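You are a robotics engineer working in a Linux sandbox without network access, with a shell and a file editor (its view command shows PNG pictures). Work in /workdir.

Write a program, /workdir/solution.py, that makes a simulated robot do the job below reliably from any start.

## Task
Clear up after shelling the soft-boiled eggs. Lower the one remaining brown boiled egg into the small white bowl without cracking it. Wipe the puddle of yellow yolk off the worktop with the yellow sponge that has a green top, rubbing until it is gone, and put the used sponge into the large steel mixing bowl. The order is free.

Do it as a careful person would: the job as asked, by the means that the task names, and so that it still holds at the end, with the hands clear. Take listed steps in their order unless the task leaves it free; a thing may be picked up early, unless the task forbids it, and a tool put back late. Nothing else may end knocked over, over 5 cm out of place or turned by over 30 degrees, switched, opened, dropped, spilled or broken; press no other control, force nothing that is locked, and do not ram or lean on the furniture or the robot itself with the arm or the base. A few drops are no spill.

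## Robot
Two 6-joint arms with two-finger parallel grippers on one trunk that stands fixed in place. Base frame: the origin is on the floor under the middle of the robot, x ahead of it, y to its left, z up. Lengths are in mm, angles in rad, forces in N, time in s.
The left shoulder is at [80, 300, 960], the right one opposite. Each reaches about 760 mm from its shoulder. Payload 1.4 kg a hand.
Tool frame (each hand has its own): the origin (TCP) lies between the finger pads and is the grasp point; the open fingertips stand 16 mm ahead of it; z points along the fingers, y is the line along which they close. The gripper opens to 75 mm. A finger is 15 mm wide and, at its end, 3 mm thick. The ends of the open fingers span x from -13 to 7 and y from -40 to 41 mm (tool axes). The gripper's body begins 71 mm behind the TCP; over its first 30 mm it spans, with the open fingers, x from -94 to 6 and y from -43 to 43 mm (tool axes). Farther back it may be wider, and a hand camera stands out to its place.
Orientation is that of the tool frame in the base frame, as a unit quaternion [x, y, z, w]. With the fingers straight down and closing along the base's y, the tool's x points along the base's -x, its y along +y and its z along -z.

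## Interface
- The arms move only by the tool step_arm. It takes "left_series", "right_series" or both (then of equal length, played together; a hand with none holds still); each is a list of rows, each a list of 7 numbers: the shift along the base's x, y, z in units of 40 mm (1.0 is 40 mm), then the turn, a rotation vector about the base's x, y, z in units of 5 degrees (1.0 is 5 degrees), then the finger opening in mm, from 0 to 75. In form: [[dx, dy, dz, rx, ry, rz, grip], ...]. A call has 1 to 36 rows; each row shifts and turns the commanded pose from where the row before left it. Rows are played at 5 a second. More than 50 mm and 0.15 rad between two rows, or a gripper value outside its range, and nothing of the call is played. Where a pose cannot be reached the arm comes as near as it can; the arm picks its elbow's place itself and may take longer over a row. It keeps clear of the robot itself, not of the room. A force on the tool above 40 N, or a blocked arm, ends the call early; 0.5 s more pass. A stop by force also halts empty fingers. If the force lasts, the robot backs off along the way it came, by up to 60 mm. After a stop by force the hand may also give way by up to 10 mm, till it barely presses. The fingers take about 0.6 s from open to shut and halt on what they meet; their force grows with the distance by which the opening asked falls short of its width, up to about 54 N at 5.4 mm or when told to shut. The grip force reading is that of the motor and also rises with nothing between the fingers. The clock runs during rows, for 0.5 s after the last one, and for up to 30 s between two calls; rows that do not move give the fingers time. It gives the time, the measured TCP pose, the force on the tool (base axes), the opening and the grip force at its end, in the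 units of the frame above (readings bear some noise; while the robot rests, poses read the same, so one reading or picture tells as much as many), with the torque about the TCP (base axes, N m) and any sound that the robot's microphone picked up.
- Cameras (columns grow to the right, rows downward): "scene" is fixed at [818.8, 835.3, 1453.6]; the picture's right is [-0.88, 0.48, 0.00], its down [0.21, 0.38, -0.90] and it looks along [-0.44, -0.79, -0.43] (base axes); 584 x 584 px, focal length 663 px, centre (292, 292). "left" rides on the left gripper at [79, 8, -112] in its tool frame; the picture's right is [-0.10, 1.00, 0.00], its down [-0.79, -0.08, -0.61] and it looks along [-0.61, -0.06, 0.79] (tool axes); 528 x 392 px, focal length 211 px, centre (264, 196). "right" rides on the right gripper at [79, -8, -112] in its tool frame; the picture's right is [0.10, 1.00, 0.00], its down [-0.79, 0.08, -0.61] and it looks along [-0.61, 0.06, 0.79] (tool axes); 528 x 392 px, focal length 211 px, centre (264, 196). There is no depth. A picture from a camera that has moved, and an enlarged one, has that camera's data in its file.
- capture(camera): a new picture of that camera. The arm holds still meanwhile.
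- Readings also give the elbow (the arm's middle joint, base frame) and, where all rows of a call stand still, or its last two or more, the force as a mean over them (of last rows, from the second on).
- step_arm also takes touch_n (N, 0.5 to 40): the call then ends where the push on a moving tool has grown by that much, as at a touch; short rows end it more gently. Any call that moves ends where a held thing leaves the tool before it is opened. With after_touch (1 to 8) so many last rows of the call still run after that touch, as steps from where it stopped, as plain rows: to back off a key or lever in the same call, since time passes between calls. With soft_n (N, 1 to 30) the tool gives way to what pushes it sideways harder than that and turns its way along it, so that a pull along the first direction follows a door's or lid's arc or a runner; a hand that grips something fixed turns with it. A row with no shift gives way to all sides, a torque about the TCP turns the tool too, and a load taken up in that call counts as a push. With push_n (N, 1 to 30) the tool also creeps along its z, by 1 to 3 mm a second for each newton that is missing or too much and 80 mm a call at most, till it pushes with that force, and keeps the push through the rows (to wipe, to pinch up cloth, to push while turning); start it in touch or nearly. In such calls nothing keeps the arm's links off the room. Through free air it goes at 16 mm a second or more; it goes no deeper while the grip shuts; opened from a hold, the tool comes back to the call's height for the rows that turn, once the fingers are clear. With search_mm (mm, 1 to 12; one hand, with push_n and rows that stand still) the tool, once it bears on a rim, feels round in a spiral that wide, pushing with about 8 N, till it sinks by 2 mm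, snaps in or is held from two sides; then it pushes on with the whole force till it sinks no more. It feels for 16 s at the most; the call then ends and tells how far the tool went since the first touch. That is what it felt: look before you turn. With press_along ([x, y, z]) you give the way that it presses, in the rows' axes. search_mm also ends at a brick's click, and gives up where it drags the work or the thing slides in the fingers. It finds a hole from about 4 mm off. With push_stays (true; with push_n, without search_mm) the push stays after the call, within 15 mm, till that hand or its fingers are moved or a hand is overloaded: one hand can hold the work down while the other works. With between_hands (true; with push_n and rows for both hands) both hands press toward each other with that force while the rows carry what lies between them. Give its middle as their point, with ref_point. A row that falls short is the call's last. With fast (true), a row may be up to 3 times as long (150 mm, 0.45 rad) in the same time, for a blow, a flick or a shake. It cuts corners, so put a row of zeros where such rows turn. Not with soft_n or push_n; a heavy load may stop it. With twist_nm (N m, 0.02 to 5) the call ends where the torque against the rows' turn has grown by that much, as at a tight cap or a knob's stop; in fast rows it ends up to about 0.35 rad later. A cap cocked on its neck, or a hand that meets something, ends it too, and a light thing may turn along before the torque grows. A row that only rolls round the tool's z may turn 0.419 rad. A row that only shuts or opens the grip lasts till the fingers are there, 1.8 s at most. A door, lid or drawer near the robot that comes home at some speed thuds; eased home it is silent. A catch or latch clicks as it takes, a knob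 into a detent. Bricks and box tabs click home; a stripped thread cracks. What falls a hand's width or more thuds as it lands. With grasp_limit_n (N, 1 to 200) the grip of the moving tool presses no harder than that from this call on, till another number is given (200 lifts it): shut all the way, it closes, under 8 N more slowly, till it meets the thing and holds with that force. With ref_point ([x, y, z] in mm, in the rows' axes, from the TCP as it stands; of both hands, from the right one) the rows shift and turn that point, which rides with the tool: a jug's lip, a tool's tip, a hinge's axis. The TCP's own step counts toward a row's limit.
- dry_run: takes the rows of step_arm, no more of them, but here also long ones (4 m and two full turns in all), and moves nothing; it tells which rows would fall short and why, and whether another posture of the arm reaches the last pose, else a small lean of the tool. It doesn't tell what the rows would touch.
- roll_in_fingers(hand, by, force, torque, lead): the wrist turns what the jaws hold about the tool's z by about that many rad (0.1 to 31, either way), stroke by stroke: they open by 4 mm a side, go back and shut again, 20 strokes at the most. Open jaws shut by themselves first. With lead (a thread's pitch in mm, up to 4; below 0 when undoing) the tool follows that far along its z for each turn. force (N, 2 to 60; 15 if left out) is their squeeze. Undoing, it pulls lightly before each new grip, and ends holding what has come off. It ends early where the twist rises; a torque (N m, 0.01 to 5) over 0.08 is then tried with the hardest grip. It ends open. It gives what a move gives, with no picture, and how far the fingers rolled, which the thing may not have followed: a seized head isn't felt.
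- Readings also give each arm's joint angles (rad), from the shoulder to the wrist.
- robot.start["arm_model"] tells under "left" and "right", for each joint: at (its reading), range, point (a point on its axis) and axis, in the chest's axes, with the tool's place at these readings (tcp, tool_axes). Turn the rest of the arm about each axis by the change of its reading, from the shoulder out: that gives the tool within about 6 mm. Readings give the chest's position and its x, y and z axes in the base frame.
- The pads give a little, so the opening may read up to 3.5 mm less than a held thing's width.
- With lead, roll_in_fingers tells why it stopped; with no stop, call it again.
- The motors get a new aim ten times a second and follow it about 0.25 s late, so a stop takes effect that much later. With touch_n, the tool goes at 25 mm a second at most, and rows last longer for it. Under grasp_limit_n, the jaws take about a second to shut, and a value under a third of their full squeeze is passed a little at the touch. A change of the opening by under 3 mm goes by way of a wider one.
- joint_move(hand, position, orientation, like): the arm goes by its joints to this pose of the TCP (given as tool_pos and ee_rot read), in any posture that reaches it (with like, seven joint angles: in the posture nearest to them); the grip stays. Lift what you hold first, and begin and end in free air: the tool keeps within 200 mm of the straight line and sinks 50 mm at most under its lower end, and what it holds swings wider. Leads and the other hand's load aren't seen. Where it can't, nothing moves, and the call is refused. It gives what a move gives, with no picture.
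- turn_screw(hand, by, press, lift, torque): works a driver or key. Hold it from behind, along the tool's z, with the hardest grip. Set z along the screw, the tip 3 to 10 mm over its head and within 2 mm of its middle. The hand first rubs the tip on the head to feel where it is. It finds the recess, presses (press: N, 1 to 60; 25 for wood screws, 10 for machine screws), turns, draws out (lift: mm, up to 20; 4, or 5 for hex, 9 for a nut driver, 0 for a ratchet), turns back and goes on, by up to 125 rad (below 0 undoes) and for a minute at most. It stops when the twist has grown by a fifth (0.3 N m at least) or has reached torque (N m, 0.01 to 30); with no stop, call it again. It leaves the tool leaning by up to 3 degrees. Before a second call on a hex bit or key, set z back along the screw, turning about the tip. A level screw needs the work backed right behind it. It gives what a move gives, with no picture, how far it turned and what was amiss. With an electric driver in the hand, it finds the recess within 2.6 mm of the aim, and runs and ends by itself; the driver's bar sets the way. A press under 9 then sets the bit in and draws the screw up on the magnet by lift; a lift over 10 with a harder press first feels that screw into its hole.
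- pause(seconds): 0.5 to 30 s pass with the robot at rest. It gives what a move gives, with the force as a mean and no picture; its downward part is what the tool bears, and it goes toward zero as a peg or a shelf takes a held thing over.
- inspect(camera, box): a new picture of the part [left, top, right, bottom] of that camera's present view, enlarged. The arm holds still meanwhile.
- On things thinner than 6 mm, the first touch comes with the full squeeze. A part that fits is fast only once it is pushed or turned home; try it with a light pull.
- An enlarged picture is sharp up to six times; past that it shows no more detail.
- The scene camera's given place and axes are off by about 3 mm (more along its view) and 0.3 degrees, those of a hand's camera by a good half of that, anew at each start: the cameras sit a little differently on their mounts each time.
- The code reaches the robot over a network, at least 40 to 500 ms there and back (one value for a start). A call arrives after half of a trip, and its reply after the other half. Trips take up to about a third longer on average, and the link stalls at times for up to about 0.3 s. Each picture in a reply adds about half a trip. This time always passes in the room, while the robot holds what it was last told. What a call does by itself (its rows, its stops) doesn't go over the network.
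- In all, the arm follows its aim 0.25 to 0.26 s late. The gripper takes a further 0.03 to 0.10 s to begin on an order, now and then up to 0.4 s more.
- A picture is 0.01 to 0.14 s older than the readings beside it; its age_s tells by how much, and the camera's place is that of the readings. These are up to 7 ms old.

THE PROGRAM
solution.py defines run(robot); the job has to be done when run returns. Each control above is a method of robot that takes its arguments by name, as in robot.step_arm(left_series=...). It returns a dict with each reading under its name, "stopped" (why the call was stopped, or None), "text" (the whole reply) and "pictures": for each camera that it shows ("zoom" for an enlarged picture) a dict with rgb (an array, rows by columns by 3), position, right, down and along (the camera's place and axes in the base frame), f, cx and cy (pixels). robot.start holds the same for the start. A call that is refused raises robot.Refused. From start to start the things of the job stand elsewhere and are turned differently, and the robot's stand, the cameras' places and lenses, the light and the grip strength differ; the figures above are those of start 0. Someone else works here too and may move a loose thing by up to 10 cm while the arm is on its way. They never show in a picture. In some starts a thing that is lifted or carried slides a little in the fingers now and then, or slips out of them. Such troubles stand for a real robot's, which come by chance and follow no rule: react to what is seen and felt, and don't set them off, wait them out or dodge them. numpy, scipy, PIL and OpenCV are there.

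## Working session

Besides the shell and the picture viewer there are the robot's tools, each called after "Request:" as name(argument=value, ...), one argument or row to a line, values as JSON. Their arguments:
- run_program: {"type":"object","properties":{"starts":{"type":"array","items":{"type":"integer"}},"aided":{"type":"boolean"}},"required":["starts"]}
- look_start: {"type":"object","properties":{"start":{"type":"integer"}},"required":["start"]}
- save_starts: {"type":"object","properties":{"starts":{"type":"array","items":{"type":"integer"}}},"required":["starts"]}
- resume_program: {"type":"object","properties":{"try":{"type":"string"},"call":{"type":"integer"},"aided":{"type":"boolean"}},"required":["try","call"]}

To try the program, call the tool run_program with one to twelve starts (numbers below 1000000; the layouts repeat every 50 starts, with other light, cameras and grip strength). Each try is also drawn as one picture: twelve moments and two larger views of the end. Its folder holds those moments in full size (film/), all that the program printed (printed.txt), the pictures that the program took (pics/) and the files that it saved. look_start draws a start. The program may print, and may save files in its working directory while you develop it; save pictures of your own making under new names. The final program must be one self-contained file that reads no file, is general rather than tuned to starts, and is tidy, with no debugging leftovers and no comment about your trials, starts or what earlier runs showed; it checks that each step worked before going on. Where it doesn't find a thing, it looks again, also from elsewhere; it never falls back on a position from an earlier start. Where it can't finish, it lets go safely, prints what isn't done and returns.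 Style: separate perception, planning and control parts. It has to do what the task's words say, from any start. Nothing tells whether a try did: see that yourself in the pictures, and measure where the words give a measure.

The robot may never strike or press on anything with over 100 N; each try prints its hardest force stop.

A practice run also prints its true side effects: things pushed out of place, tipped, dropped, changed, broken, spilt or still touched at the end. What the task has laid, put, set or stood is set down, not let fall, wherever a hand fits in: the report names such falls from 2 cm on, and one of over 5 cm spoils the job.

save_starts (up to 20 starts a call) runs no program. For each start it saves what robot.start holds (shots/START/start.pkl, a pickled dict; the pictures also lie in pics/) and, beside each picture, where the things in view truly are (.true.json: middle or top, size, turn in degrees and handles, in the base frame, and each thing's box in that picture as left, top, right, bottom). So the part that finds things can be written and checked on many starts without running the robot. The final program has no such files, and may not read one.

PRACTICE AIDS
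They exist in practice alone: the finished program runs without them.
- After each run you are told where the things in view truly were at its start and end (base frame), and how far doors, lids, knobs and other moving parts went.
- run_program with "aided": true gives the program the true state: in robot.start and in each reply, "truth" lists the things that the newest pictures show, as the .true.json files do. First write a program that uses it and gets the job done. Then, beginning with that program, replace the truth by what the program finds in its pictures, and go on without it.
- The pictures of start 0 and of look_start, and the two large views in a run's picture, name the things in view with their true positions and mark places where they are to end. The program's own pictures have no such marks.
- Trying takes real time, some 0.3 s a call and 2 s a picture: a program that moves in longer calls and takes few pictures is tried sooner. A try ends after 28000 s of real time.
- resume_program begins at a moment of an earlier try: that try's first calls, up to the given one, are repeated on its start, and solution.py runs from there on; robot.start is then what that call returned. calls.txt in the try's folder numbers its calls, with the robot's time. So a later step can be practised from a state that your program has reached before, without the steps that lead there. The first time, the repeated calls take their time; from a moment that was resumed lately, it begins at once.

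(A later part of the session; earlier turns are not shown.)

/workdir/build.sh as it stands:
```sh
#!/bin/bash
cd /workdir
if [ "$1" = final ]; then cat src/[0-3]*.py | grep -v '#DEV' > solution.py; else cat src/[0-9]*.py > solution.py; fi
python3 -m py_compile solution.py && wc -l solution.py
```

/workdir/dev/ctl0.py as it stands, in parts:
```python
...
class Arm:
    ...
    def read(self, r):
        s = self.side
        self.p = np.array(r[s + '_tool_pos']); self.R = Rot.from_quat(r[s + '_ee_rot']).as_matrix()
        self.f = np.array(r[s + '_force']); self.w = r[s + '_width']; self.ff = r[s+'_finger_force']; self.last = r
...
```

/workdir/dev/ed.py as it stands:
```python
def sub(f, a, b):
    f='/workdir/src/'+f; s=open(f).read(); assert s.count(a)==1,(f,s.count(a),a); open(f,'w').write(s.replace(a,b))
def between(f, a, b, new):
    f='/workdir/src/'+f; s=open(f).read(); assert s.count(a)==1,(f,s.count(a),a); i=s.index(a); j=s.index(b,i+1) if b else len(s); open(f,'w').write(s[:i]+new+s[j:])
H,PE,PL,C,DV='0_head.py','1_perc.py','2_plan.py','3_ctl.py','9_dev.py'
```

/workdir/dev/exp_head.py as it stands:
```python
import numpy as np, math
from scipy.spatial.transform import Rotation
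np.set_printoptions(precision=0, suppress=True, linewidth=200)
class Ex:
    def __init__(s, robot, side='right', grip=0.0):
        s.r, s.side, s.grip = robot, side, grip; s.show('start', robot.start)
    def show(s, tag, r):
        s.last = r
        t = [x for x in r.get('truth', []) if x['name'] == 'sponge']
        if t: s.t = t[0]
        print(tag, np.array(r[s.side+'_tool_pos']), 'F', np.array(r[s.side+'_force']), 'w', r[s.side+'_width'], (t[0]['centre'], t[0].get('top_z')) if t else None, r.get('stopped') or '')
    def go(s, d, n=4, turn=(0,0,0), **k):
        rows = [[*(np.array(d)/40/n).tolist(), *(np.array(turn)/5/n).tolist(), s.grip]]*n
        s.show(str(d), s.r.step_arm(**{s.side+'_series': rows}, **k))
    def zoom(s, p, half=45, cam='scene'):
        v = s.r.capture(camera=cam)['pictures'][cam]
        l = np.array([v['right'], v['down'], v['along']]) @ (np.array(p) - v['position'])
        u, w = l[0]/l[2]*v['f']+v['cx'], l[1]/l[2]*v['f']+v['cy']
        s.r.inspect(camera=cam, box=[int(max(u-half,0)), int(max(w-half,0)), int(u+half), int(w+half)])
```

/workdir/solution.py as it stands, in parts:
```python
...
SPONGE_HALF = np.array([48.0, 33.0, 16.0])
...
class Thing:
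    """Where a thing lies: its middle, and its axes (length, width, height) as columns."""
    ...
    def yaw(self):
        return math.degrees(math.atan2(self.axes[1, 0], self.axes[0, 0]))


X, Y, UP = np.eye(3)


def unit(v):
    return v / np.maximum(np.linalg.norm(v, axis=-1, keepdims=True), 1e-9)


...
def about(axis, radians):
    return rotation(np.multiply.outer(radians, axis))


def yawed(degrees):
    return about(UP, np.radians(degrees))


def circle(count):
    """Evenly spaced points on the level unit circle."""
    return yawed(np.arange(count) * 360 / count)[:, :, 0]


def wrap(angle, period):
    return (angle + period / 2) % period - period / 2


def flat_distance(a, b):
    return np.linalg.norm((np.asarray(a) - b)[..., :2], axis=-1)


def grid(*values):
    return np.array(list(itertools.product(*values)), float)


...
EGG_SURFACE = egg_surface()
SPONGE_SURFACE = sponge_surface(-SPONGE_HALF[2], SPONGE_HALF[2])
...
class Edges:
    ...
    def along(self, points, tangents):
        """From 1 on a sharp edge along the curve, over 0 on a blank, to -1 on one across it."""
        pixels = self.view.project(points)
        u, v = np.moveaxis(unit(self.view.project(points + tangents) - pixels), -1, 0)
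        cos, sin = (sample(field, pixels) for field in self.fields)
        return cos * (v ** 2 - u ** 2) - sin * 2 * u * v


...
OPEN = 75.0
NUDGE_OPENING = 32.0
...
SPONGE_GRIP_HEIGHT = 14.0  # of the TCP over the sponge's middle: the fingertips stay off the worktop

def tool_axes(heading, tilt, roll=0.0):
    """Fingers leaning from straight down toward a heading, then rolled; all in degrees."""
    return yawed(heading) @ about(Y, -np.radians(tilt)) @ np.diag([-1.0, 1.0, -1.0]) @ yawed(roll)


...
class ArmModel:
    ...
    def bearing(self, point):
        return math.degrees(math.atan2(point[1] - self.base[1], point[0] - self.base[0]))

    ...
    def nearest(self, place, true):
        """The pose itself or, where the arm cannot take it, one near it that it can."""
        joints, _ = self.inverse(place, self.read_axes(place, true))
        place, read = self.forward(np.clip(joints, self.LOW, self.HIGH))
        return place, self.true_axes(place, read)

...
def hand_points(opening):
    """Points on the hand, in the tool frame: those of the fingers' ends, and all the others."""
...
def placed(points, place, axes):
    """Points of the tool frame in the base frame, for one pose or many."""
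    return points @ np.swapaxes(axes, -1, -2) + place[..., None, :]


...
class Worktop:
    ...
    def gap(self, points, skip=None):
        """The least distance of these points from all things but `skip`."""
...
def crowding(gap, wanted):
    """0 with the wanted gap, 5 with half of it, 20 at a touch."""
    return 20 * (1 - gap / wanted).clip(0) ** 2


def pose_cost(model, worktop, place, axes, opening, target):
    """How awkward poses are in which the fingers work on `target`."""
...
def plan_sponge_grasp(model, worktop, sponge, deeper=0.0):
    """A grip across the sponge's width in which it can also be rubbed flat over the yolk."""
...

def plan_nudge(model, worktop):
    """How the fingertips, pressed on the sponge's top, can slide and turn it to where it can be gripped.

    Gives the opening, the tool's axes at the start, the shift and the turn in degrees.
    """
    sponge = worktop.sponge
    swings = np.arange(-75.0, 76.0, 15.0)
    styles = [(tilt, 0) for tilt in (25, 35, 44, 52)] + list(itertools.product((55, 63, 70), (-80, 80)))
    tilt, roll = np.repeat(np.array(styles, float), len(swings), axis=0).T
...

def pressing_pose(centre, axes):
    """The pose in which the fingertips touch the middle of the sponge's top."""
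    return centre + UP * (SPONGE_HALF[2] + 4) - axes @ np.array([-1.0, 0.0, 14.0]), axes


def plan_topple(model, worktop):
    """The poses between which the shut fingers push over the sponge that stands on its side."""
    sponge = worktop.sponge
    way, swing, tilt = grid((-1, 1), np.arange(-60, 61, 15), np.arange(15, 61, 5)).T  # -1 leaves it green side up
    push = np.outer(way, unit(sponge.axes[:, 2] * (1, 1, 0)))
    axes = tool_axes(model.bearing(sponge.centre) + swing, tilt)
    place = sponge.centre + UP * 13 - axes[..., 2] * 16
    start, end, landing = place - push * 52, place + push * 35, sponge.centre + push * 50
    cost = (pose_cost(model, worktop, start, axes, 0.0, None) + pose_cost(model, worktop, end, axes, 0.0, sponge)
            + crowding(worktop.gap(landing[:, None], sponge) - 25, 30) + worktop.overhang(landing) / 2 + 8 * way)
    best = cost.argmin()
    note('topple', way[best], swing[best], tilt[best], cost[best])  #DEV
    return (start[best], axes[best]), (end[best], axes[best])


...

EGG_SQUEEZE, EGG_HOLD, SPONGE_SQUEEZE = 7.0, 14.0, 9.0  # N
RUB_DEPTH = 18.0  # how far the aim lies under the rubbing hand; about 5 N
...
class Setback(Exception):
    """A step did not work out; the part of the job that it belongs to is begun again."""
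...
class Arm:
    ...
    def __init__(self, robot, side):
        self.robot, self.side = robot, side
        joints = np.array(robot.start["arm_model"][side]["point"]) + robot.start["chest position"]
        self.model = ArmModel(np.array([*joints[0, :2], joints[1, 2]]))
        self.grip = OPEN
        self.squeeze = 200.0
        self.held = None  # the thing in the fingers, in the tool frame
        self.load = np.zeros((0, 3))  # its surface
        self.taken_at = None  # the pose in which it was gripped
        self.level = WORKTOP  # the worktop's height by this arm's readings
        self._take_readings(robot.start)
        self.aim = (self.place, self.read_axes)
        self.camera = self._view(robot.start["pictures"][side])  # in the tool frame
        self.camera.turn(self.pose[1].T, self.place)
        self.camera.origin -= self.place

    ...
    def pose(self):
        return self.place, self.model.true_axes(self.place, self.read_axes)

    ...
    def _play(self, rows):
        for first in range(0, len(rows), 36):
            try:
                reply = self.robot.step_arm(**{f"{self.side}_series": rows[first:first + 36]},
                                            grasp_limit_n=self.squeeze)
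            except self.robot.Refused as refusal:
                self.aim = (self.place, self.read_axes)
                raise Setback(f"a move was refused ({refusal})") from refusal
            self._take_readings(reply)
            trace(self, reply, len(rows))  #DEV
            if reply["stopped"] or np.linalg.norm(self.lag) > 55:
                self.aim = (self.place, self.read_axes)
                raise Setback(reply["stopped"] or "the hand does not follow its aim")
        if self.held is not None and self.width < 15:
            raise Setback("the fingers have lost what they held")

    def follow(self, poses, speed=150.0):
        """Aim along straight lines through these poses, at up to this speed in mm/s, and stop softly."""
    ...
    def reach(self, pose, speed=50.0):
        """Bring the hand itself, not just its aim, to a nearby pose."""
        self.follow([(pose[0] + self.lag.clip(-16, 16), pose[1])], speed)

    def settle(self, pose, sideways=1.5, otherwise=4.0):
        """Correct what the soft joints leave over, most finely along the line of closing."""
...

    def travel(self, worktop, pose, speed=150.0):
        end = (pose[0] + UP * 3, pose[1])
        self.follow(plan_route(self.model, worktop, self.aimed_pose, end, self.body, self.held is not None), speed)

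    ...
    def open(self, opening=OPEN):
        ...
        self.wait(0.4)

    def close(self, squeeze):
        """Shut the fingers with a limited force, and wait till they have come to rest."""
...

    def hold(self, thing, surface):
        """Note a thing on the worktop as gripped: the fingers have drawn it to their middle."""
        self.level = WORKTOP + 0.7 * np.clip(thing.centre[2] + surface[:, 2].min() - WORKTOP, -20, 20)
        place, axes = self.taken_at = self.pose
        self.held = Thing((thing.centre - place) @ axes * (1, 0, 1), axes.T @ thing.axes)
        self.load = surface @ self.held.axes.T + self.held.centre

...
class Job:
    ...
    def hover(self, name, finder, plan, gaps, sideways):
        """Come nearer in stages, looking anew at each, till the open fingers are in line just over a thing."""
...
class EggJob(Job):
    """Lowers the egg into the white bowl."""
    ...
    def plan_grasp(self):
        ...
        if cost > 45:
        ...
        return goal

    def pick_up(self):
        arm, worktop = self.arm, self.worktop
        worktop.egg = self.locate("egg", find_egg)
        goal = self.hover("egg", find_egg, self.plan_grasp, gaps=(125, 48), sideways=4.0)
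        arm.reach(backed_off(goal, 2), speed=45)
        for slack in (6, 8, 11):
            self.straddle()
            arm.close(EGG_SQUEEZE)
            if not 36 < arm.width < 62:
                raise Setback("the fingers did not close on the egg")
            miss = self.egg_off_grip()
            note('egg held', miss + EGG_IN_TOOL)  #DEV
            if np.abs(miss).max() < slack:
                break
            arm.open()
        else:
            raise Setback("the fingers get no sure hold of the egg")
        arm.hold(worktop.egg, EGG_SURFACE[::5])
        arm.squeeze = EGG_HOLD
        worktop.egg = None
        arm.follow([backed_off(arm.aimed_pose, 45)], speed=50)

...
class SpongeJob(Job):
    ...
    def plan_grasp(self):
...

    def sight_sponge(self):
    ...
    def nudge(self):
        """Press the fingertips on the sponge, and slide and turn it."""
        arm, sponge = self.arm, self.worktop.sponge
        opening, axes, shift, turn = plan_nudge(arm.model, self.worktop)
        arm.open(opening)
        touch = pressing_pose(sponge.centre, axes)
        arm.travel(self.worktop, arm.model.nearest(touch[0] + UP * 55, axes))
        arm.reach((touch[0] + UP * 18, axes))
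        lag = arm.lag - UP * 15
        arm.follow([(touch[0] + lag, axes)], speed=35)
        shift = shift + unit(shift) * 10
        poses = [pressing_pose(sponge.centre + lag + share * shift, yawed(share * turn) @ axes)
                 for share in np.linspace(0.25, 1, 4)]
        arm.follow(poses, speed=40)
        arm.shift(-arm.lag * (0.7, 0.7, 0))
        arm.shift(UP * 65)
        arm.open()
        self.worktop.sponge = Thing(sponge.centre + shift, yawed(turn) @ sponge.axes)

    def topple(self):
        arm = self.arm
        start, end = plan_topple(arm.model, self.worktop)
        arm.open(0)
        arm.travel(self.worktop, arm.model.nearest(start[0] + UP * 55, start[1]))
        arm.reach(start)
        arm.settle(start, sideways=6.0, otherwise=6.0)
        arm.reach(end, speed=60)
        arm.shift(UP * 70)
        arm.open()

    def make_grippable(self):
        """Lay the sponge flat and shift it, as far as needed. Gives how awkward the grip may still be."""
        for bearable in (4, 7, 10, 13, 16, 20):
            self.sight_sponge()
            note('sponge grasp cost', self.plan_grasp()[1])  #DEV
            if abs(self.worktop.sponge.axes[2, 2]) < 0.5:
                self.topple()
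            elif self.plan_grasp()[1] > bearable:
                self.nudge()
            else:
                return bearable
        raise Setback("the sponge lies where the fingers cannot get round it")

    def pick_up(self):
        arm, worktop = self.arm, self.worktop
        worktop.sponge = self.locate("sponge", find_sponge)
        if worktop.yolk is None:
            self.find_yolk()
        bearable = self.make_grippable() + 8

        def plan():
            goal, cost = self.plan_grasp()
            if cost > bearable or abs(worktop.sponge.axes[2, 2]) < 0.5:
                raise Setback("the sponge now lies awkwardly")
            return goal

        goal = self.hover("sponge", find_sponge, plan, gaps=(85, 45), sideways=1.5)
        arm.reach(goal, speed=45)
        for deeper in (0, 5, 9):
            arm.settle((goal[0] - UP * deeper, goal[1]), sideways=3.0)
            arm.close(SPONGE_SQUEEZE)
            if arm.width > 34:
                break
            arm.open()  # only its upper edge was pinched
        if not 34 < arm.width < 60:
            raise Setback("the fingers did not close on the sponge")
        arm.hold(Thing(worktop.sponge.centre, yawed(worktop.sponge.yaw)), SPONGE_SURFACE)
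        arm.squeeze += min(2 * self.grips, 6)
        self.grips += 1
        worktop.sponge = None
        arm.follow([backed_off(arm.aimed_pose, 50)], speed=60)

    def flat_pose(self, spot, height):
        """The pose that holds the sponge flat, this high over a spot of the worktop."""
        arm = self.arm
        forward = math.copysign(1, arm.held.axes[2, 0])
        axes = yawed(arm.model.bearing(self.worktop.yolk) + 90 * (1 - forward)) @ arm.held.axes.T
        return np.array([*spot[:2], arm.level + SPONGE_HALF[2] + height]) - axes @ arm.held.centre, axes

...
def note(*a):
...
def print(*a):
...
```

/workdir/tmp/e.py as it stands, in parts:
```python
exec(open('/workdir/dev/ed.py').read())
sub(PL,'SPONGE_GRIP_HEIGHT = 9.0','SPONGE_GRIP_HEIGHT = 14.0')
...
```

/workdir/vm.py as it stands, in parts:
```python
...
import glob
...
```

```bash
cd /workdir; for d in runs/01[347]_start*; do echo -n "$(basename $d): "; grep 'sponge grasp cost' $d/log.txt | head -8 | awk '{printf "%s ",$4}'; echo; done | grep -v ': $' | paste - - | cut -c1-200
python3 - <<'E'
exec(open('/workdir/dev/ed.py').read())
between(PL,'def plan_nudge(','def pressing_pose(','''def better_places(model, worktop):
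    """Shifts of the sponge, each with the cost of gripping it there after each of the TURNS."""
    sponge = worktop.sponge
    spare = max(sponge.centre[0] - worktop.yolk[0], 0.0)  # the worktop surely reaches as near as the yolk
    for pull, aside in grid(np.linspace(0, spare, 1 + round(spare / 30)), (-40, 0, 40)):
        shift = np.array([-pull, aside, 0.0])
        centre = sponge.centre + shift
        tight = (crowding(worktop.gap(centre[None], sponge) - 54, 20)
                 + crowding(flat_distance(centre, worktop.yolk) - 65, 35))
        grasp = np.array([plan_sponge_grasp(model, worktop, Thing(centre, yawed(sponge.yaw + turn)))[1] for turn in TURNS])
        skew = wrap(sponge.yaw + TURNS - model.bearing(centre), 180)
        yield shift, (np.minimum(2 * grasp, 25 + flat_distance(centre, model.base) / 10) + (skew / 25) ** 2 * (grasp < 12)
                      + tight + np.linalg.norm(shift) / 40 + np.abs(TURNS) / 60)


def plan_nudge(model, worktop):
    """How the fingertips, pressed on the sponge's top, can slide and turn it to where it can be gripped.

    Gives the opening, the tool's axes at the start, the shift and the turn in degrees.
    """
    sponge = worktop.sponge
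    swings = TURNS[1:-1]
    styles = [(tilt, 0) for tilt in (25, 35, 44, 52)] + list(itertools.product((55, 63, 70), (-80, 80)))
    tilt, roll = np.repeat(np.array(styles, float), len(swings), axis=0).T
    swing = np.tile(swings, len(styles))
    axes = tool_axes(model.bearing(sponge.centre) + swing, tilt, roll)

    def press_cost(centre):
        cost = (swing / 60) ** 2 + (tilt / 60) ** 2
        for opening, group in ((NUDGE_OPENING, roll == 0), (0.0, roll != 0)):
            place, _ = pressing_pose(centre, axes[group])
            cost[group] += pose_cost(model, worktop, place, axes[group], opening, sponge)
        return cost

    first, options = press_cost(sponge.centre), []
    for shift, outcomes in better_places(model, worktop):
        last = press_cost(sponge.centre + shift)
        for index, (turn, outcome) in itertools.product(range(len(axes)), zip(TURNS, outcomes)):
            if swing[index] + turn in swings and not (turn and roll[index]) and (shift[0] or turn):
                options.append((outcome + first[index] + last[index + round(turn / TURN_STEP)], index, shift, turn))
    cost, index, shift, turn = min(options, key=lambda option: option[0])
    note('nudge', cost, (tilt[index], roll[index]), swing[index], shift, turn)  #DEV
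    return (0.0 if roll[index] else NUDGE_OPENING), axes[index], shift, turn


''')
sub(PL,'''

def tool_axes(''','''TURN_STEP = 15.0
TURNS = np.arange(-6, 7) * TURN_STEP  # by which the sponge may be turned on the worktop, in degrees


def tool_axes(''')
sub(PL,'def plan_topple(','''def plan_pinch(model, worktop):
    """A grip on as much of a corner or end of the sponge as the open fingers get round, and its cost."""
    sponge = worktop.sponge
    ring = circle(180)
    rim = ring / np.abs(ring / SPONGE_HALF).max(axis=1, keepdims=True) @ yawed(sponge.yaw).T
    swing, tilt = grid(np.arange(-60, 61, 4), np.arange(24, 55, 3)).T
    heading = model.bearing(sponge.centre) + swing
    places, bites = [], []
    for frame in yawed(heading):
        points = rim @ frame
        depth, side, _ = points[points[:, 0].argsort()].T
        left, right = np.maximum.accumulate(side), np.minimum.accumulate(side)
        last = np.flatnonzero((left - right < OPEN - 2) & (depth < 0))[-1]
        places.append(sponge.centre + frame @ (depth[last] - 10, (left[last] + right[last]) / 2, SPONGE_GRIP_HEIGHT - 6))
        bites.append(depth[last] - depth[0])
    place, axes = np.array(places), tool_axes(heading, tilt)
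    cost = pose_cost(model, worktop, place, axes, OPEN, sponge) + ((45 - np.array(bites)).clip(0) / 8) ** 2
    best = cost.argmin()
    note('pinch', swing[best], tilt[best], bites[best], cost[best])  #DEV
    return (place[best], axes[best]), cost[best]


def plan_pull(model, worktop, pose):
    """A way back from the hob and upward that is clear for as far as the hand may spring."""
    aside, rise = grid(np.arange(-30, 31, 10), (30, 40, 50, 60)).T
    ways = yawed(aside) @ about(Y, np.radians(rise)) @ -X
    places = pose[0] + ways[:, None] * np.arange(25, 201, 25)[:, None]
    gaps = worktop.gap(placed(np.vstack(hand_points(40)), places, pose[1]), worktop.sponge)
    return ways[(crowding(gaps, 50).sum(axis=1) + (aside / 20) ** 2 + rise / 15).argmin()]


def plan_lay_down(model, worktop, grip):
    """The pose in which to let go of the sponge, pinched in the pose `grip`, at a better place."""
    centre, options = worktop.sponge.centre, []
    for shift, outcomes in better_places(model, worktop):
        place, axes = centre + shift + yawed(TURNS) @ (grip[0] - centre), yawed(TURNS) @ grip[1]
        cost = outcomes + pose_cost(model, worktop, place, axes, OPEN, worktop.sponge) + crowding(-shift[:1], 50)
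        options += zip(cost, place, axes)
    return min(options, key=lambda option: option[0])[1:]


def plan_topple(''')
sub(H,'''        return math.degrees(math.atan2(self.axes[1, 0], self.axes[0, 0]))
''','''        return math.degrees(math.atan2(self.axes[1, 0], self.axes[0, 0]))

    def apart(self, other):
        """How differently two things lie; a degree counts as a mm."""
        return flat_distance(self.centre, other.centre) + abs(wrap(self.yaw - other.yaw, 180))
''')
sub(C,'EGG_SQUEEZE, EGG_HOLD, SPONGE_SQUEEZE = 7.0, 14.0, 9.0  # N','EGG_SQUEEZE, EGG_HOLD, SPONGE_SQUEEZE, PINCH = 7.0, 14.0, 9.0, 50.0  # N\nMOST_LAG, MOST_LAG_PULLING = 55.0, 135.0  # of the hand behind its aim; the latter is about 35 N')
sub(C,'''        self.squeeze = 200.0
''','''        self.squeeze = 200.0
        self.most_lag = MOST_LAG
''')
sub(C,'np.linalg.norm(self.lag) > 55','np.linalg.norm(self.lag) > self.most_lag')
sub(C,'''    def travel(self,''','''    def held_back(self, way):
        """Whether the hand has followed a move along this way less than it does when free."""
        return self.lag @ unit(way * (1, 1, 0)) > 10

    def pull(self, way):
        """Pull harder and harder till the load follows."""
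        self.most_lag = MOST_LAG_PULLING
        try:
            self.shift(way * 50, speed=50)
            while self.held_back(way):
                self.shift(way * 12, speed=30)
        finally:
            self.most_lag = MOST_LAG

    def travel(self,''')
sub(C,'''        """Press the fingertips on the sponge, and slide and turn it."""''','''        """Press the fingertips on the sponge, and slide and turn it. Gives whether it went along."""''')
sub(C,'lag = arm.lag - UP * 15','lag = np.minimum(arm.lag, 3) - UP * 15')
sub(C,'''        self.worktop.sponge = Thing(sponge.centre + shift, yawed(turn) @ sponge.axes)
''','''        meant = self.worktop.sponge = Thing(sponge.centre + shift, yawed(turn) @ sponge.axes)
        self.sight_sponge()
        return self.worktop.sponge.apart(meant) < self.worktop.sponge.apart(sponge)

    def pinch(self):
        """Set the open fingers round a corner of the sponge. Gives their pose."""
        arm = self.arm
        grip = self.hover("sponge", find_sponge, lambda: plan_pinch(arm.model, self.worktop)[0], gaps=(75, 45), sideways=3.0)
        arm.reach(grip, speed=45)
        arm.settle(grip, sideways=3.0)
        return grip

    def pull_free(self, grip):
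        """Squeeze the sponge hard, pull it out from under what has caught it, and lay it down nearer."""
        arm, worktop, sponge = self.arm, self.worktop, self.worktop.sponge
        place, axes = plan_lay_down(arm.model, worktop, grip)
        arm.close(PINCH)
        arm.pull(plan_pull(arm.model, worktop, grip))
        worktop.sponge = None
        over = arm.model.nearest(place + UP * 60, axes)
        arm.travel(worktop, over, speed=100)
        arm.reach((place + UP * 8, axes))
        arm.open()
        arm.follow([over], speed=60)
        turn = axes @ grip[1].T
        worktop.sponge = Thing(place + turn @ (sponge.centre - grip[0]), turn @ sponge.axes)
        self.sight_sponge()
''')
sub(C,'''        arm.shift(UP * 70)
        arm.open()
''','''        arm.shift(UP * 70)
        arm.open()
        self.sight_sponge()
''')
between(C,'''        for bearable in (4, 7, 10, 13, 16, 20):''','''        raise Setback("the sponge lies where''','''        self.sight_sponge()
        for bearable in (4, 6, 8, 10, 12, 14):
            note('sponge grasp cost', self.plan_grasp()[1])  #DEV
            if abs(self.worktop.sponge.axes[2, 2]) < 0.5:
                self.topple()
            elif self.plan_grasp()[1] <= bearable:
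                return bearable
            elif not self.nudge() and plan_pinch(self.arm.model, self.worktop)[1] < 20:
                self.pull_free(self.pinch())
''')
sub(C,'self.make_grippable() + 8','self.make_grippable() + 6')
between(C,'''        arm.hold(Thing(worktop.sponge.centre''','''    def flat_pose(''','''        grip, way = arm.pose, plan_pull(arm.model, worktop, arm.pose)
        arm.squeeze += min(2 * self.grips, 6)
        arm.shift(way * 55, speed=50)
        if arm.held_back(way):
            self.pull_free(grip)
            raise Setback("the sponge was caught, and has to be gripped anew")
        arm.hold(Thing(worktop.sponge.centre, yawed(worktop.sponge.yaw)), SPONGE_SURFACE, grip)
        self.grips += 1
        worktop.sponge = None

''')
sub(C,'''    def hold(self, thing, surface):
        """Note a thing on the worktop as gripped: the fingers have drawn it to their middle."""''','''    def hold(self, thing, surface, grip):
        """Note a thing on the worktop as gripped in this pose: the fingers have drawn it to their middle."""''')
sub(C,'place, axes = self.taken_at = self.pose','place, axes = self.taken_at = grip')
sub(C,'arm.hold(worktop.egg, EGG_SURFACE[::5])','arm.hold(worktop.egg, EGG_SURFACE[::5], arm.pose)')
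E
cat > dev/skip_egg.py <<'E'
EggJob.carry_out = lambda self: None
E
./build.sh; cat dev/skip_egg.py >> solution.py
```

```text
013_start2: 1346.80 423.79 0.00 	013_start5: 0.25 
013_start6: 290.35 0.00 	013_start7: 4.39 0.00 
013_start8: 0.00 	013_start9: 8.85 0.16 0.00 0.00 0.00 0.00 0.00 
014_start10: 434.86 0.51 	014_start11: 9.16 0.27 
014_start12: 0.62 	014_start13: 2.12 0.80 11.71 3.89 12.10 5.80 38.10 14.52 
014_start14: 707.47 0.48 0.40 0.43 0.38 	014_start15: 0.00 
014_start16: 0.00 	014_start17: 0.00 
014_start6: 295.58 0.00 	014_start9: 8.25 0.20 
017_start13: 12.11 5.75 39.42 20.48 17.09 16.10 14.30 83.79 	017_start18: 7.50 0.00 
017_start19: 0.00 	017_start20: 1.20 
017_start21: 0.00 	017_start22: 0.00 
017_start23: 153.39 0.09 	017_start24: 615.47 579.74 600.61 583.49 594.68 601.91 578.79 605.14 
017_start25: 6.58 0.00 	017_start26: 358.09 0.02 
1654 solution.py
```

Request:
run_program(
  starts=[13,24,39],
  aided=true,
)

```text
start 13: the program ran to its end; ended at 288 s after 125 calls; force stops 0; side effects: none; picture: runs/022_start13/film.png
truly, at the start (base frame, mm): boiled egg middle [460.0, 237.0, 920.0], turned -70.0 degrees; cereal bowl middle [469.0, 421.0, 934.0], turned -165.0 degrees; sponge middle [581.0, 11.0, 916.0]; steel mixing bowl middle [486.0, -224.0, 950.0], turned -8.0 degrees; back left burner knob middle [669.0, 197.0, 916.0], turned to 0.0 degrees (shut 0.0, open 150.0); front left burner knob middle [669.0, 131.0, 916.0], turned to 0.0 degrees (shut 0.0, open 150.0); middle burner knob middle [669.0, 65.0, 916.0], turned to 0.0 degrees (shut 0.0, open 150.0)
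truly, at the end (base frame, mm): boiled egg middle [460.0, 237.0, 920.0], turned -70.0 degrees; cereal bowl middle [469.0, 421.0, 934.0], turned -165.0 degrees; sponge middle [482.0, -225.0, 925.0]; steel mixing bowl middle [486.0, -224.0, 950.0], turned -8.0 degrees
truly, parts that move: back left burner knob turns from 0 (shut) to 150 (open) degrees: 0 at the start, 0 to 0 on the way, 0 at the end; front left burner knob turns from 0 (shut) to 150 (open) degrees: 0 at the start, 0 to 0 on the way, 0 at the end; middle burner knob turns from 0 (shut) to 150 (open) degrees: 0 at the start, 0 to 0 on the way, 0 at the end; front right burner knob turns from 0 (shut) to 150 (open) degrees: 0 at the start, 0 to 0 on the way, 0 at the end; back right burner knob turns from 0 (shut) to 150 (open) degrees: 0 at the start, 0 to 0 on the way, 0 at the end; top wide unit pan drawer slides from 0 (shut) to 660 (open) mm: 0 at the start, 0 to 0 on the way, 0 at the end
NOT done: lowering the egg into the white bowl
RESULT False True True

start 24: the program ran to its end; ended at 288 s after 119 calls; force stops 0; side effects: none; picture: runs/022_start24/film.png
truly, at the start (base frame, mm): boiled egg middle [560.0, 187.0, 920.0], turned -70.0 degrees; cereal bowl middle [551.0, 319.0, 934.0], turned 96.0 degrees; sponge middle [684.0, -62.0, 921.0]; steel mixing bowl middle [556.0, -344.0, 950.0], turned 23.0 degrees
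truly, at the end (base frame, mm): boiled egg middle [560.0, 187.0, 920.0], turned -70.0 degrees; cereal bowl middle [551.0, 319.0, 934.0], turned 96.0 degrees; sponge middle [551.0, -346.0, 925.0]; steel mixing bowl middle [556.0, -344.0, 950.0], turned 23.0 degrees
truly, parts that move: back right burner knob turns from 0 (shut) to 150 (open) degrees: 0 at the start, 0 to 0 on the way, 0 at the end; front right burner knob turns from 0 (shut) to 150 (open) degrees: 0 at the start, 0 to 0 on the way, 0 at the end; middle burner knob turns from 0 (shut) to 150 (open) degrees: 0 at the start, 0 to 0 on the way, 0 at the end; front left burner knob turns from 0 (shut) to 150 (open) degrees: 0 at the start, 0 to 0 on the way, 0 at the end; back left burner knob turns from 0 (shut) to 150 (open) degrees: 0 at the start, 0 to 0 on the way, 0 at the end; top wide unit pan drawer slides from 0 (shut) to 660 (open) mm: 0 at the start, 0 to 0 on the way, 0 at the end
NOT done: lowering the egg into the white bowl
RESULT False True True

start 39: the program ran to its end; ended at 1081 s after 603 calls; force stops 2, the hardest at 40 N; side effects: none; picture: runs/022_start39/film.png
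truly, at the start (base frame, mm): boiled egg middle [560.0, 187.0, 920.0], turned -70.0 degrees; cereal bowl middle [605.0, 444.0, 934.0], turned 134.0 degrees; sponge middle [688.0, -67.0, 933.0]; steel mixing bowl middle [580.0, -381.0, 950.0], turned -82.0 degrees; back left burner knob middle [769.0, 147.0, 916.0], turned to 0.0 degrees (shut 0.0, open 150.0); back right burner knob middle [769.0, -117.0, 916.0], turned to 0.0 degrees (shut 0.0, open 150.0); front left burner knob middle [769.0, 81.0, 916.0], turned to 0.0 degrees (shut 0.0, open 150.0); top narrow unit drawer middle [790.0, 475.0, 778.0], slid to 0.0 (shut 0.0, open 660.0)
truly, at the end (base frame, mm): boiled egg middle [560.0, 187.0, 920.0], turned -70.0 degrees; cereal bowl middle [605.0, 444.0, 934.0], turned 134.0 degrees; sponge middle [681.0, -54.0, 919.0]; steel mixing bowl middle [580.0, -381.0, 950.0], turned -82.0 degrees
truly, parts that move: back left burner knob turns from 0 (shut) to 150 (open) degrees: 0 at the start, 0 to 0 on the way, 0 at the end; back right burner knob turns from 0 (shut) to 150 (open) degrees: 0 at the start, 0 to 0 on the way, 0 at the end; front left burner knob turns from 0 (shut) to 150 (open) degrees: 0 at the start, 0 to 0 on the way, 0 at the end; top narrow unit drawer slides from 0 (shut) to 660 (open) mm: 0 at the start, 0 to 0 on the way, 0 at the end; front right burner knob turns from 0 (shut) to 150 (open) degrees: 0 at the start, 0 to 0 on the way, 0 at the end; middle burner knob turns from 0 (shut) to 150 (open) degrees: 0 at the start, 0 to 0 on the way, 0 at the end; top wide unit pan drawer slides from 0 (shut) to 660 (open) mm: 0 at the start, 0 to 0 on the way, 0 at the end; middle wide unit pan drawer slides from 0 (shut) to 660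 (open) mm: 0 at the start, 0 to 0 on the way, 0 at the end
Setback: stopped in row 5 (right hand): the held thing left the tool; the commanded pose is now the measured one
Setback: stopped in row 3 (right hand): the held thing left the tool; the commanded pose is now the measured one
Setback: stopped in row 6 (right hand): the held thing left the tool; the commanded pose is now the measured one
Setback: stopped in row 2 (right hand): the force on the tool passed its limit at 40 N (the readings are from after the stop); the commanded pose is now the measured one
Setback: stopped in row 11 (right hand): the held thing left the tool; the commanded pose is now the measured one
Setback: stopped in row 10 (right hand): the held thing left the tool; the commanded pose is now the measured one
Setback: stopped in row 2 (right hand): the force on the tool passed its limit at 40 N (the readings are from after the stop); the commanded pose is now the measured one
Setback: stopped in row 10 (right hand): the held thing left the tool; the commanded pose is now the measured one
NOT done: lowering the egg into the white bowl
NOT done: wiping up the yolk
NOT done: putting the sponge into the steel bowl
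RESULT False False False
```

```bash
cd /workdir; for s in 13 24; do cut -c1-150 runs/022_start$s/log.txt | grep 'pinch\|pull\|grasp cost\|smears\|^nudge' | sed 's/<make_grippable//;s/<pull_free//'| head -42; echo; done
```

```text
sponge grasp cost 12.59
nudge 2.26 (np.float64(44.0), np.float64(0.0)) 0.00 [-0.  0.  0.] -15.00
pinch 0.00 39.00 44.09 0.23
pinch 0.00 39.00 44.09 0.23
pinch 0.00 39.00 43.95 0.23
pinch 0.00 39.00 42.95 0.30
44 r reach<pinch 8 [566.5   2.9 924.4] h31 t39 lag [ 2  0 -6] F7 w74.8 0.1 | [580  13 916] y43 932.0 tool [-8  2 17] 
49 r wait<close 2 [572.4   9.  941.9] h32 t41 lag [ -4  -5 -17] F4 w6.5 42.3 | [584  14 921] y39 948.0 tool [ 4 -2 24] 
50 r wait<close 2 [572.5   9.1 942. ] h32 t41 lag [ -4  -5 -17] F4 w6.5 42.5 | [584  14 921] y39 948.0 tool [ 5 -2 24] 
52 r shift<pull 7 [547.2  10.2 949.2] h30 t42 lag [-21   2   0] F11 w6.2 40.8 | [565  13 925] y34 954.0 tool [ 4 -6 29] 
53 r shift<pull 2 [542.8   9.9 953.7] h29 t42 lag [-27   4   2] F15 w6.2 40.6 | [562  12 928] y32 958.0 tool [ 4 -7 31] 
54 r shift<pull 2 [538.2   9.7 957.8] h29 t43 lag [-33   6   4] F18 w6.2 39.9 | [559  12 931] y-30 961.0 tool [ 4 -7 33] 
55 r shift<pull 2 [534.2  10.6 962.6] h28 t43 lag [-39   7   5] F17 w5.9 40.0 | [555  12 935] y30 965.0 tool [ 5 -7 33] 
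56 r shift<pull 2 [529.7  10.8 966.3] h27 t44 lag [-45   8   7] F22 w5.9 39.7 | [552  12 938] y-29 967.0 tool [ 5 -8 35] 
57 r shift<pull 2 [524.1  10.7 968.4] h27 t45 lag [-49  10  11] F24 w5.9 39.8 | [549  12 940] y-27 969.0 tool [ 4 -8 37] 
58 r shift<pull 2 [520.4  11.1 971.6] h26 t45 lag [-56  12  14] F24 w5.7 38.4 | [546  12 942] y-27 971.0 tool [ 5 -9 38] 
59 r shift<pull 2 [515.5  12.4 976.4] h25 t46 lag [-61  12  15] F26 w5.7 37.4 | [543  12 945] y-26 974.0 tool [  6 -10  40] 
60 r shift<pull 2 [509.7  12.7 979.4] h25 t46 lag [-65  14  18] F24 w5.4 37.5 | [539  12 947] y-25 977.0 tool [  5 -11  42] 
61 r shift<pull 2 [ 437.    32.6 1011.2] h32 t41 lag [-3 -5 -8] F1 w5.1 35.4 | [451  38 984] y36 1011.0 tool [ 7 -2 30] 
63 r travel 6 [500.5   4.5 995.2] h31 t39 lag [ 1  0 -4] F7 w5.1 35.5 | [514   9 969] y35 995.0 tool [ 6 -3 29] 
65 r reach 8 [504.1   7.  945.1] h31 t40 lag [ -3  -3 -12] F2 w5.1 35.1 | [517  11 921] y34 946.0 tool [ 6 -3 27] 
67 r wait<open 2 [504.1   6.9 945. ] h31 t40 lag [ -3  -3 -12] F2 w75.1 0.1 | [517  17 916] y40 932.0 tool [ 6  2 33] 
69 r pull_free 7 [501.3   4.8 991. ] h31 t39 lag [ 0 -1 -2] F5 w75.1 0.1 | [517  17 916] y40 932.0 tool [32  2 70] 
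sponge grasp cost 0.00
smears 3817 seen 1.00
smears 226 seen 1.00
smears 0 seen 1.00

sponge grasp cost 617.47
nudge 11.07 (np.float64(52.0), np.float64(0.0)) 0.00 [-83.6   0.    0. ] 30.00
pinch -20.00 54.00 36.51 1.62
pinch -20.00 54.00 36.51 1.62
pinch -12.00 51.00 35.63 1.58
pinch -12.00 51.00 35.61 1.41
pinch -12.00 51.00 36.44 1.18
56 r reach<pinch 7 [651.8 -60.2 939.1] h8 t51 lag [ 2 -1 -5] F9 w74.5 0.1 | [684 -63 922] y-45 940.0 tool [-6 -7 35] 
65 r wait<close 2 [654.9 -53.  942.7] h9 t52 lag [ -2  -7 -10] F9 w3.0 17.9 | [689 -61 921] y-41 948.0 tool [ -3 -14  39] 
66 r wait<close 2 [654.9 -52.9 943.1] h9 t52 lag [ -2  -7 -10] F3 w3.0 17.9 | [689 -61 921] y-41 948.0 tool [ -2 -14  39] 
68 r shift<pull 7 [621.2 -64.4 954.5] h8 t52 lag [-11   5   3] F10 w2.5 14.6 | [672 -77 923] y-27 953.0 tool [ -5 -19  58] 
69 r shift<pull 2 [615.  -66.2 960.2] h7 t53 lag [-16   6   4] F16 w2.5 14.2 | [668 -79 926] y-25 958.0 tool [ -3 -19  61] 
70 r shift<pull 2 [607.9 -68.9 965.8] h7 t53 lag [-19   9   4] F13 w2.5 14.7 | [663 -80 929] y-23 965.0 tool [ -2 -17  65] 
71 r shift<pull 2 [602.2 -70.3 970.6] h6 t54 lag [-24  10   5] F15 w2.5 14.6 | [659 -81 932] y-21 970.0 tool [ -1 -17  67] 
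72 r shift<pull 2 [596.2 -71.5 975. ] h6 t54 lag [-28  12   7] F17 w2.5 14.5 | [656 -81 934] y-20 975.0 tool [ -1 -16  71] 
74 r shift<pull 2 [590.1 -73.7 980. ] h6 t55 lag [-32  14   8] F19 w2.5 14.0 | [652 -82 937] y-18 981.0 tool [  0 -14  75] 
75 r shift<pull 2 [583.8 -75.  984.9] h5 t55 lag [-36  15   9] F25 w2.5 14.2 | [648 -82 940] y-16 986.0 tool [  1 -13  78] 
76 r shift<pull 2 [576.9 -75.6 989.2] h5 t55 lag [-40  16  11] F26 w2.3 14.0 | [644 -82 942] y-16 990.0 tool [  1 -12  81] 
77 r shift<pull 2 [570.1 -75.6 992.6] h4 t56 lag [-43  16  13] F30 w2.3 14.0 | [640 -82 944] y-13 993.0 tool [  1 -12  85] 
78 r shift<pull 2 [562.6 -75.9 995.6] h4 t56 lag [-46  16  16] F28 w2.3 13.7 | [635 -82 945] y-12 996.0 tool [  2 -11  88] 
79 r shift<pull 2 [ 507.1  -57.3 1024.1] h9 t52 lag [-1 -3 -6] F0 w2.1 12.1 | [549 -62 981] y-29 1028.0 tool [  9 -11  59] 
82 r travel 11 [574.5 -82.8 997.7] h53 t51 lag [ 1  0 -3] F11 w2.1 11.8 | [610 -58 954] y12 1001.0 tool [  8 -14  59] 
84 r reach 8 [578.7 -80.7 948.7] h54 t52 lag [ -2  -2 -11] F3 w1.8 11.4 | [624 -59 924] y6 952.0 tool [ -8 -23  50] 
86 r wait<open 2 [577.9 -80.3 945.8] h54 t52 lag [-1 -3 -8] F4 w74.5 0.0 | [638 -66 917] y25 933.0 tool [ -6 -40  55] 
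88 r pull_free 7 [575.2 -82.1 985.5] h54 t50 lag [ 0 -1  7] F1 w74.5 0.0 | [638 -66 916] y26 932.0 tool [ 21 -42  83] 
sponge grasp cost 0.31
smears 4989 seen 1.00
smears 250 seen 1.00
smears 0 seen 1.00
```

```bash
cd /workdir; cut -c1-150 runs/022_start39/log.txt | grep 'pinch\|pull\|grasp cost\|smears\|^nudge\|!!\|see sponge si' | sed 's/<make_grippable//;s/<pull_free//' > /tmp/a; head -26 /tmp/a; echo; grep -B3 '!!' /tmp/a | tail -n +6 | grep -v '^--\|!!'
```

```text
  see sponge sight [704.2 -57.5 929. ] 78 err [16.2  9.5 -4. ] -83
sponge grasp cost 532.58
nudge 12.80 (np.float64(55.0), np.float64(-80.0)) 0.00 [-123.2    0.     0. ] 0.00
  see sponge sight [721.6 -54.5 919.7] 69 err [ 33.6  11.5 -14.3] 89
  see sponge sight [705.6 -58.3 929.7] -38 err [17.6  7.7 -4.3] -18
pinch -8.00 54.00 35.74 2.20
pinch -8.00 54.00 35.74 2.20
pinch 0.00 54.00 36.20 2.20
pinch 8.00 54.00 36.04 1.27
pinch 8.00 54.00 35.14 1.57
pinch 12.00 54.00 35.79 1.49
pinch 12.00 54.00 35.46 1.54
68 r reach<pinch 8 [668.5 -82.  940.2] h34 t53 lag [ 8 -5 -4] F1 w74.5 0.4 | [690 -61 922] y-30 942.0 tool [-3  5 35] 
78 r wait<close 2 [670.4 -79.6 943.7] h34 t53 lag [ 9 -8 -1] F2 w2.4 18.4 | [699 -66 921] y-14 943.0 tool [-1 -5 39] 
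79 r wait<close 2 [670.4 -79.6 943.8] h34 t53 lag [ 9 -8 -1] F2 w2.4 17.9 | [699 -66 921] y-14 943.0 tool [-1 -5 39] 
81 r shift<pull 7 [638.8 -88.2 961.7] h33 t54 lag [-3  0  6] F9 w2.2 17.9 | [682 -78 929] y-9 956.0 tool [  2 -14  53] 
86 r travel 17 [621.8 -80.6 993.3] h-27 t53 lag [-16 -14  13] F9 w1.9 15.4 | [672 -78 946] y-11 990.0 tool [13 21 64] 
88 r reach 10 [610.9 -87.3 962.9] h-26 t56 lag [-21 -22   1] F16 w1.9 16.0 | [667 -81 930] y-7 966.0 tool [ 3 26 60] 
90 r wait<open 2 [ 592.1 -105.6  960.7] h-27 t54 lag [-2 -4  4] F6 w75.0 0.0 | [679 -65 918] y-23 936.0 tool [ 0 76 73] 
92 r pull_free 10 [ 604.7  -93.9 1009.4] h-27 t54 lag [ 1 -1 -6] F9 w75.0 0.1 | [680 -59 918] y-31 936.0 tool [44 65 95] 
  see sponge sight [685.  -55.  918.5] -34 err [5.  1.  0.5] 0
  see sponge sight [684.  -52.4 918.9] 145 err [ 4.   2.6 -0.1] 0
sponge grasp cost 398.26
nudge 7.97 (np.float64(52.0), np.float64(0.0)) 0.00 [-66.9   0.    0. ] 45.00
  see sponge sight [714.9 -51.  923.8] 69 err [ 26.9  13.  -10.2] -88
  see sponge sight [699.4 -57.6 931.5] 72 err [11.4  6.4 -2.5] -85

346 r wait<close 2 [671.5 -81.7 943.3] h35 t54 lag [ 7 -6  0] F3 w0.0 51.5 | [702 -68 920] y-17 939.0 tool [-1 -7 40] 
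348 r shift<pull 7 [635.1 -89.8 957.9] h33 t53 lag [ 1  2 10] F6 w0.0 41.0 | [684 -70 925] y-16 942.0 tool [ -5 -11  61] 
349 r travel 17 [631.4 -90.3 961.5] h29 t53 lag [-26  -5  45] F5 w0.0 40.9 | [688 -66 933] y-20 961.0 tool [-14  -6  66] {'stopped in row 3 
576 r wait<close 2 [670.3 -75.1 947. ] h31 t53 lag [ 7 -8 -6] F2 w3.6 6.5 | [703 -65 923] y-23 945.0 tool [-1 -9 41] 
578 r shift<pull 7 [636.3 -81.2 960.4] h30 t54 lag [-3 -2  6] F8 w0.0 51.7 | [683 -73 928] y-17 955.0 tool [  0 -17  55] 
580 r travel 11 [612.6 -72.5 976.6] h9 t54 lag [-36  13  29] F1 w0.0 40.3 | [679 -60 919] y-29 937.0 tool [ 6  2 89] {'stopped in row 6 (rig
634 r shift<pull 2 [594.7 -63.9 972.5] h5 t57 lag [-48  18  14] F30 w3.6 52.8 | [648 -65 942] y-12 976.0 tool [-3 -7 61] 
635 r shift<pull 2 [589.7 -64.5 974.7] h5 t57 lag [-54  19  18] F33 w3.6 52.5 | [645 -65 944] y-12 978.0 tool [-4 -6 63] 
636 r shift<pull 2 [607.9 -69.3 969.7] h3 t61 lag [-82  23  29] F13 w3.2 53.5 | [657 -68 941] y-11 975.0 tool [ 1 -3 57] {'stops so far': '1, the hard
838 r wait<close 2 [655.6 -83.9 940.1] h35 t49 lag [29 -5  0] F6 w4.9 32.5 | [697 -65 927] y-16 948.0 tool [-20  -9  42] {'stops so far': '1
840 r shift<pull 7 [627.2 -90.  958.6] h34 t50 lag [14  1  6] F8 w4.9 33.1 | [676 -73 937] y-11 964.0 tool [-15 -12  53] {'stops so far': '1, the hard
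843 r travel 16 [ 589.1  -91.7 1008. ] h-13 t51 lag [15 -4 -2] F7 w0.0 37.9 | [679 -62 919] y-27 936.0 tool [ 17  50 119] {'stops so far': '
889 r wait<close 2 [667.  -78.4 943.4] h30 t53 lag [ 8 -7 -2] F3 w1.5 17.0 | [701 -67 921] y-19 940.0 tool [-3 -8 41] {'stops so far': '1, t
891 r shift<pull 7 [636.6 -86.4 963.2] h29 t54 lag [-4  1  4] F9 w1.5 17.7 | [681 -76 929] y-15 959.0 tool [  2 -13  56] {'stops so far': '1, the hard
894 r travel 11 [ 609.3  -96.7 1000. ] h-12 t54 lag [-5 -3  6] F5 w0.0 0.1 | [684 -73 928] y-11 951.0 tool [19 38 98] {'stops so far': '1, t
949 r shift<pull 2 [592.9 -86.  970.3] h25 t57 lag [-49  12  14] F33 w7.5 46.1 | [646 -76 944] y-2 974.0 tool [ -6 -12  59] {'stops so far': '1, the h
950 r shift<pull 2 [586.8 -87.1 975.9] h24 t57 lag [-53  13  14] F35 w6.5 39.9 | [643 -75 946] y-3 978.0 tool [ -5 -10  64] {'stops so far': '1, the h
952 r shift<pull 2 [606.9 -89.1 967.4] h22 t61 lag [-83  15  29] F17 w6.0 37.8 | [656 -76 941] y-5 969.0 tool [-1 -4 57] {'stops so far': '2, the hard
1066 r wait<close 2 [657.2 -79.5 941.6] h31 t49 lag [27 -6 -4] F5 w3.7 16.7 | [692 -63 920] y-18 945.0 tool [-9 -5 43] {'stops so far': '2, 
1069 r shift<pull 7 [629.9 -84.4 964.1] h30 t51 lag [11 -1 -2] F12 w3.9 17.1 | [675 -70 932] y-14 955.0 tool [ -4 -10  56] {'stops so far': '2, the ha
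1071 r travel 11 [567.7 -57.1 998.1] h-12 t51 lag [ 8 -2  7] F4 w0.7 0.1 | [679 -66 918] y-22 936.0 tool [ -7  12 137] {'stops so far': '2, 
```

```bash
cd /workdir; awk '$2>618 && $2<637' runs/022_start39/calls.txt | paste -s; grep '^6[23][0-9] r' runs/022_start39/log.txt | cut -c1-120 | head -12; python3 vm.py m.png 2 600 022_39:$(grep '  view' runs/022_start39/log.txt | grep 'sight_sponge\|hover' | awk '{print $2}' | sed -n '1p;6p' | paste -sd,)
```

```text
331 620.0 s step_arm	332 622.3 s step_arm	333 623.9 s step_arm	334 625.0 s step_arm	335 627.1 s step_arm	336 628.1 s step_arm	337 629.2 s step_arm	338 630.3 s step_arm	339 631.4 s step_arm	340 632.5 s step_arm	341 633.5 s step_arm	342 634.6 s step_arm	343 635.8 s step_arm
620 r shift<close 3 [653.  -46.8 928.1] h9 t51 lag [-1  1 -2] F7 w75.0 0.1 | [686 -52 919] y-40 941.0 tool [-13 -11  30]
622 r wait<close<pull_free 2 [657.5 -44.8 934.9] h10 t53 lag [-5 -1 -9] F8 w8.7 49.8 | [689 -48 921] y-37 944.0 tool [-7
624 r wait<close<pull_free 2 [658.8 -43.1 937.1] h10 t53 lag [ -7  -3 -11] F2 w3.6 53.2 | [689 -47 921] y-34 949.0 tool 
625 r wait<close<pull_free 2 [658.8 -43.  937.3] h10 t53 lag [ -7  -3 -12] F3 w3.6 53.2 | [689 -47 921] y-34 949.0 tool 
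627 r shift<pull 7 [629.  -53.8 950.4] h8 t54 lag [-20   8   0] F18 w3.6 53.2 | [669 -57 928] y-21 953.0 tool [-5 -9 45]
628 r shift<pull 2 [623.4 -55.9 955.2] h8 t55 lag [-25  10   2] F20 w3.7 52.9 | [665 -59 931] y-19 958.0 tool [-4 -9 47]
629 r shift<pull 2 [617.4 -58.4 959.2] h7 t55 lag [-29  13   4] F17 w3.7 53.5 | [661 -61 934] y-14 963.0 tool [-4 -8 50]
630 r shift<pull 2 [612.2 -60.  963.7] h7 t56 lag [-35  14   5] F19 w3.7 52.9 | [658 -62 937] y-13 967.0 tool [-3 -8 52]
631 r shift<pull 2 [606.4 -61.3 967.3] h6 t56 lag [-39  15   7] F23 w3.6 52.5 | [655 -63 938] y-14 970.0 tool [-2 -7 56]
632 r shift<pull 2 [600.5 -61.9 969.7] h6 t57 lag [-44  16  11] F26 w3.6 52.7 | [651 -64 940] y-13 973.0 tool [-3 -7 58]
634 r shift<pull 2 [594.7 -63.9 972.5] h5 t57 lag [-48  18  14] F30 w3.6 52.8 | [648 -65 942] y-12 976.0 tool [-3 -7 61]
635 r shift<pull 2 [589.7 -64.5 974.7] h5 t57 lag [-54  19  18] F33 w3.6 52.5 | [645 -65 944] y-12 978.0 tool [-4 -6 63]
```

View /workdir/m.png

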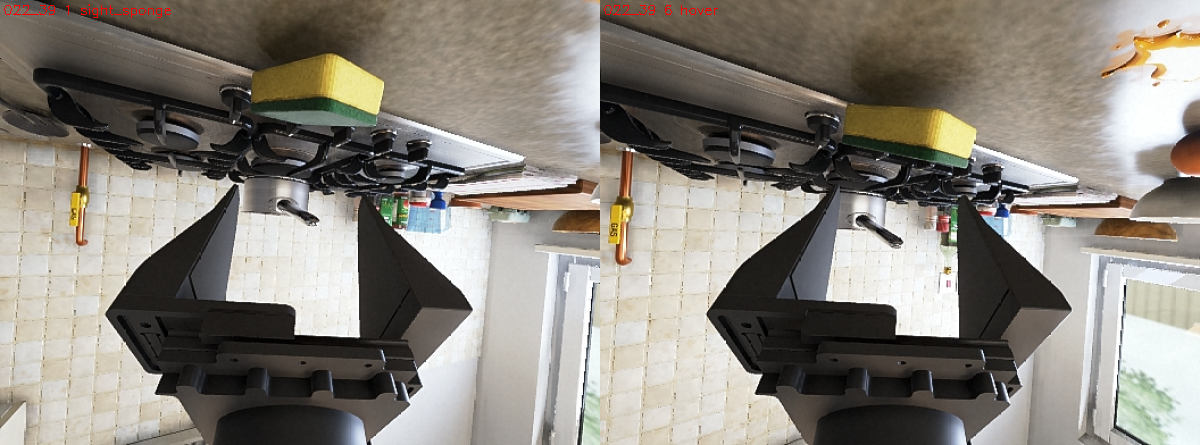

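```bash
cd /workdir; cat dev/exp_head.py > solution.py; cat >> solution.py <<'E'
def run(robot):
    e = Ex(robot)
    P = np.array([738,-56,902.]); aim = np.array([556,-46,981.]); R = np.linalg.norm(aim-P)
    e.zoom(P, 25)
    for az, el, r in ((25,22,0),(45,22,0),(0,22,0),(-25,22,0),(-45,22,0),(0,22,0),(0,8,0),(0,8,15),(0,45,0),(0,65,0),(0,22,0)):
        a, b = np.radians([az, el])
        new = P + (R+r)*np.array([-math.cos(a)*math.cos(b), -math.sin(a)*math.cos(b), math.sin(b)])
        print(az, el, end=' '); e.go(new-aim, 12); aim = new
        if e.last['stopped']: break
        if abs(az) == 45 or el in (65,): e.zoom(P, 25)
E
```

```text
(no output)
```

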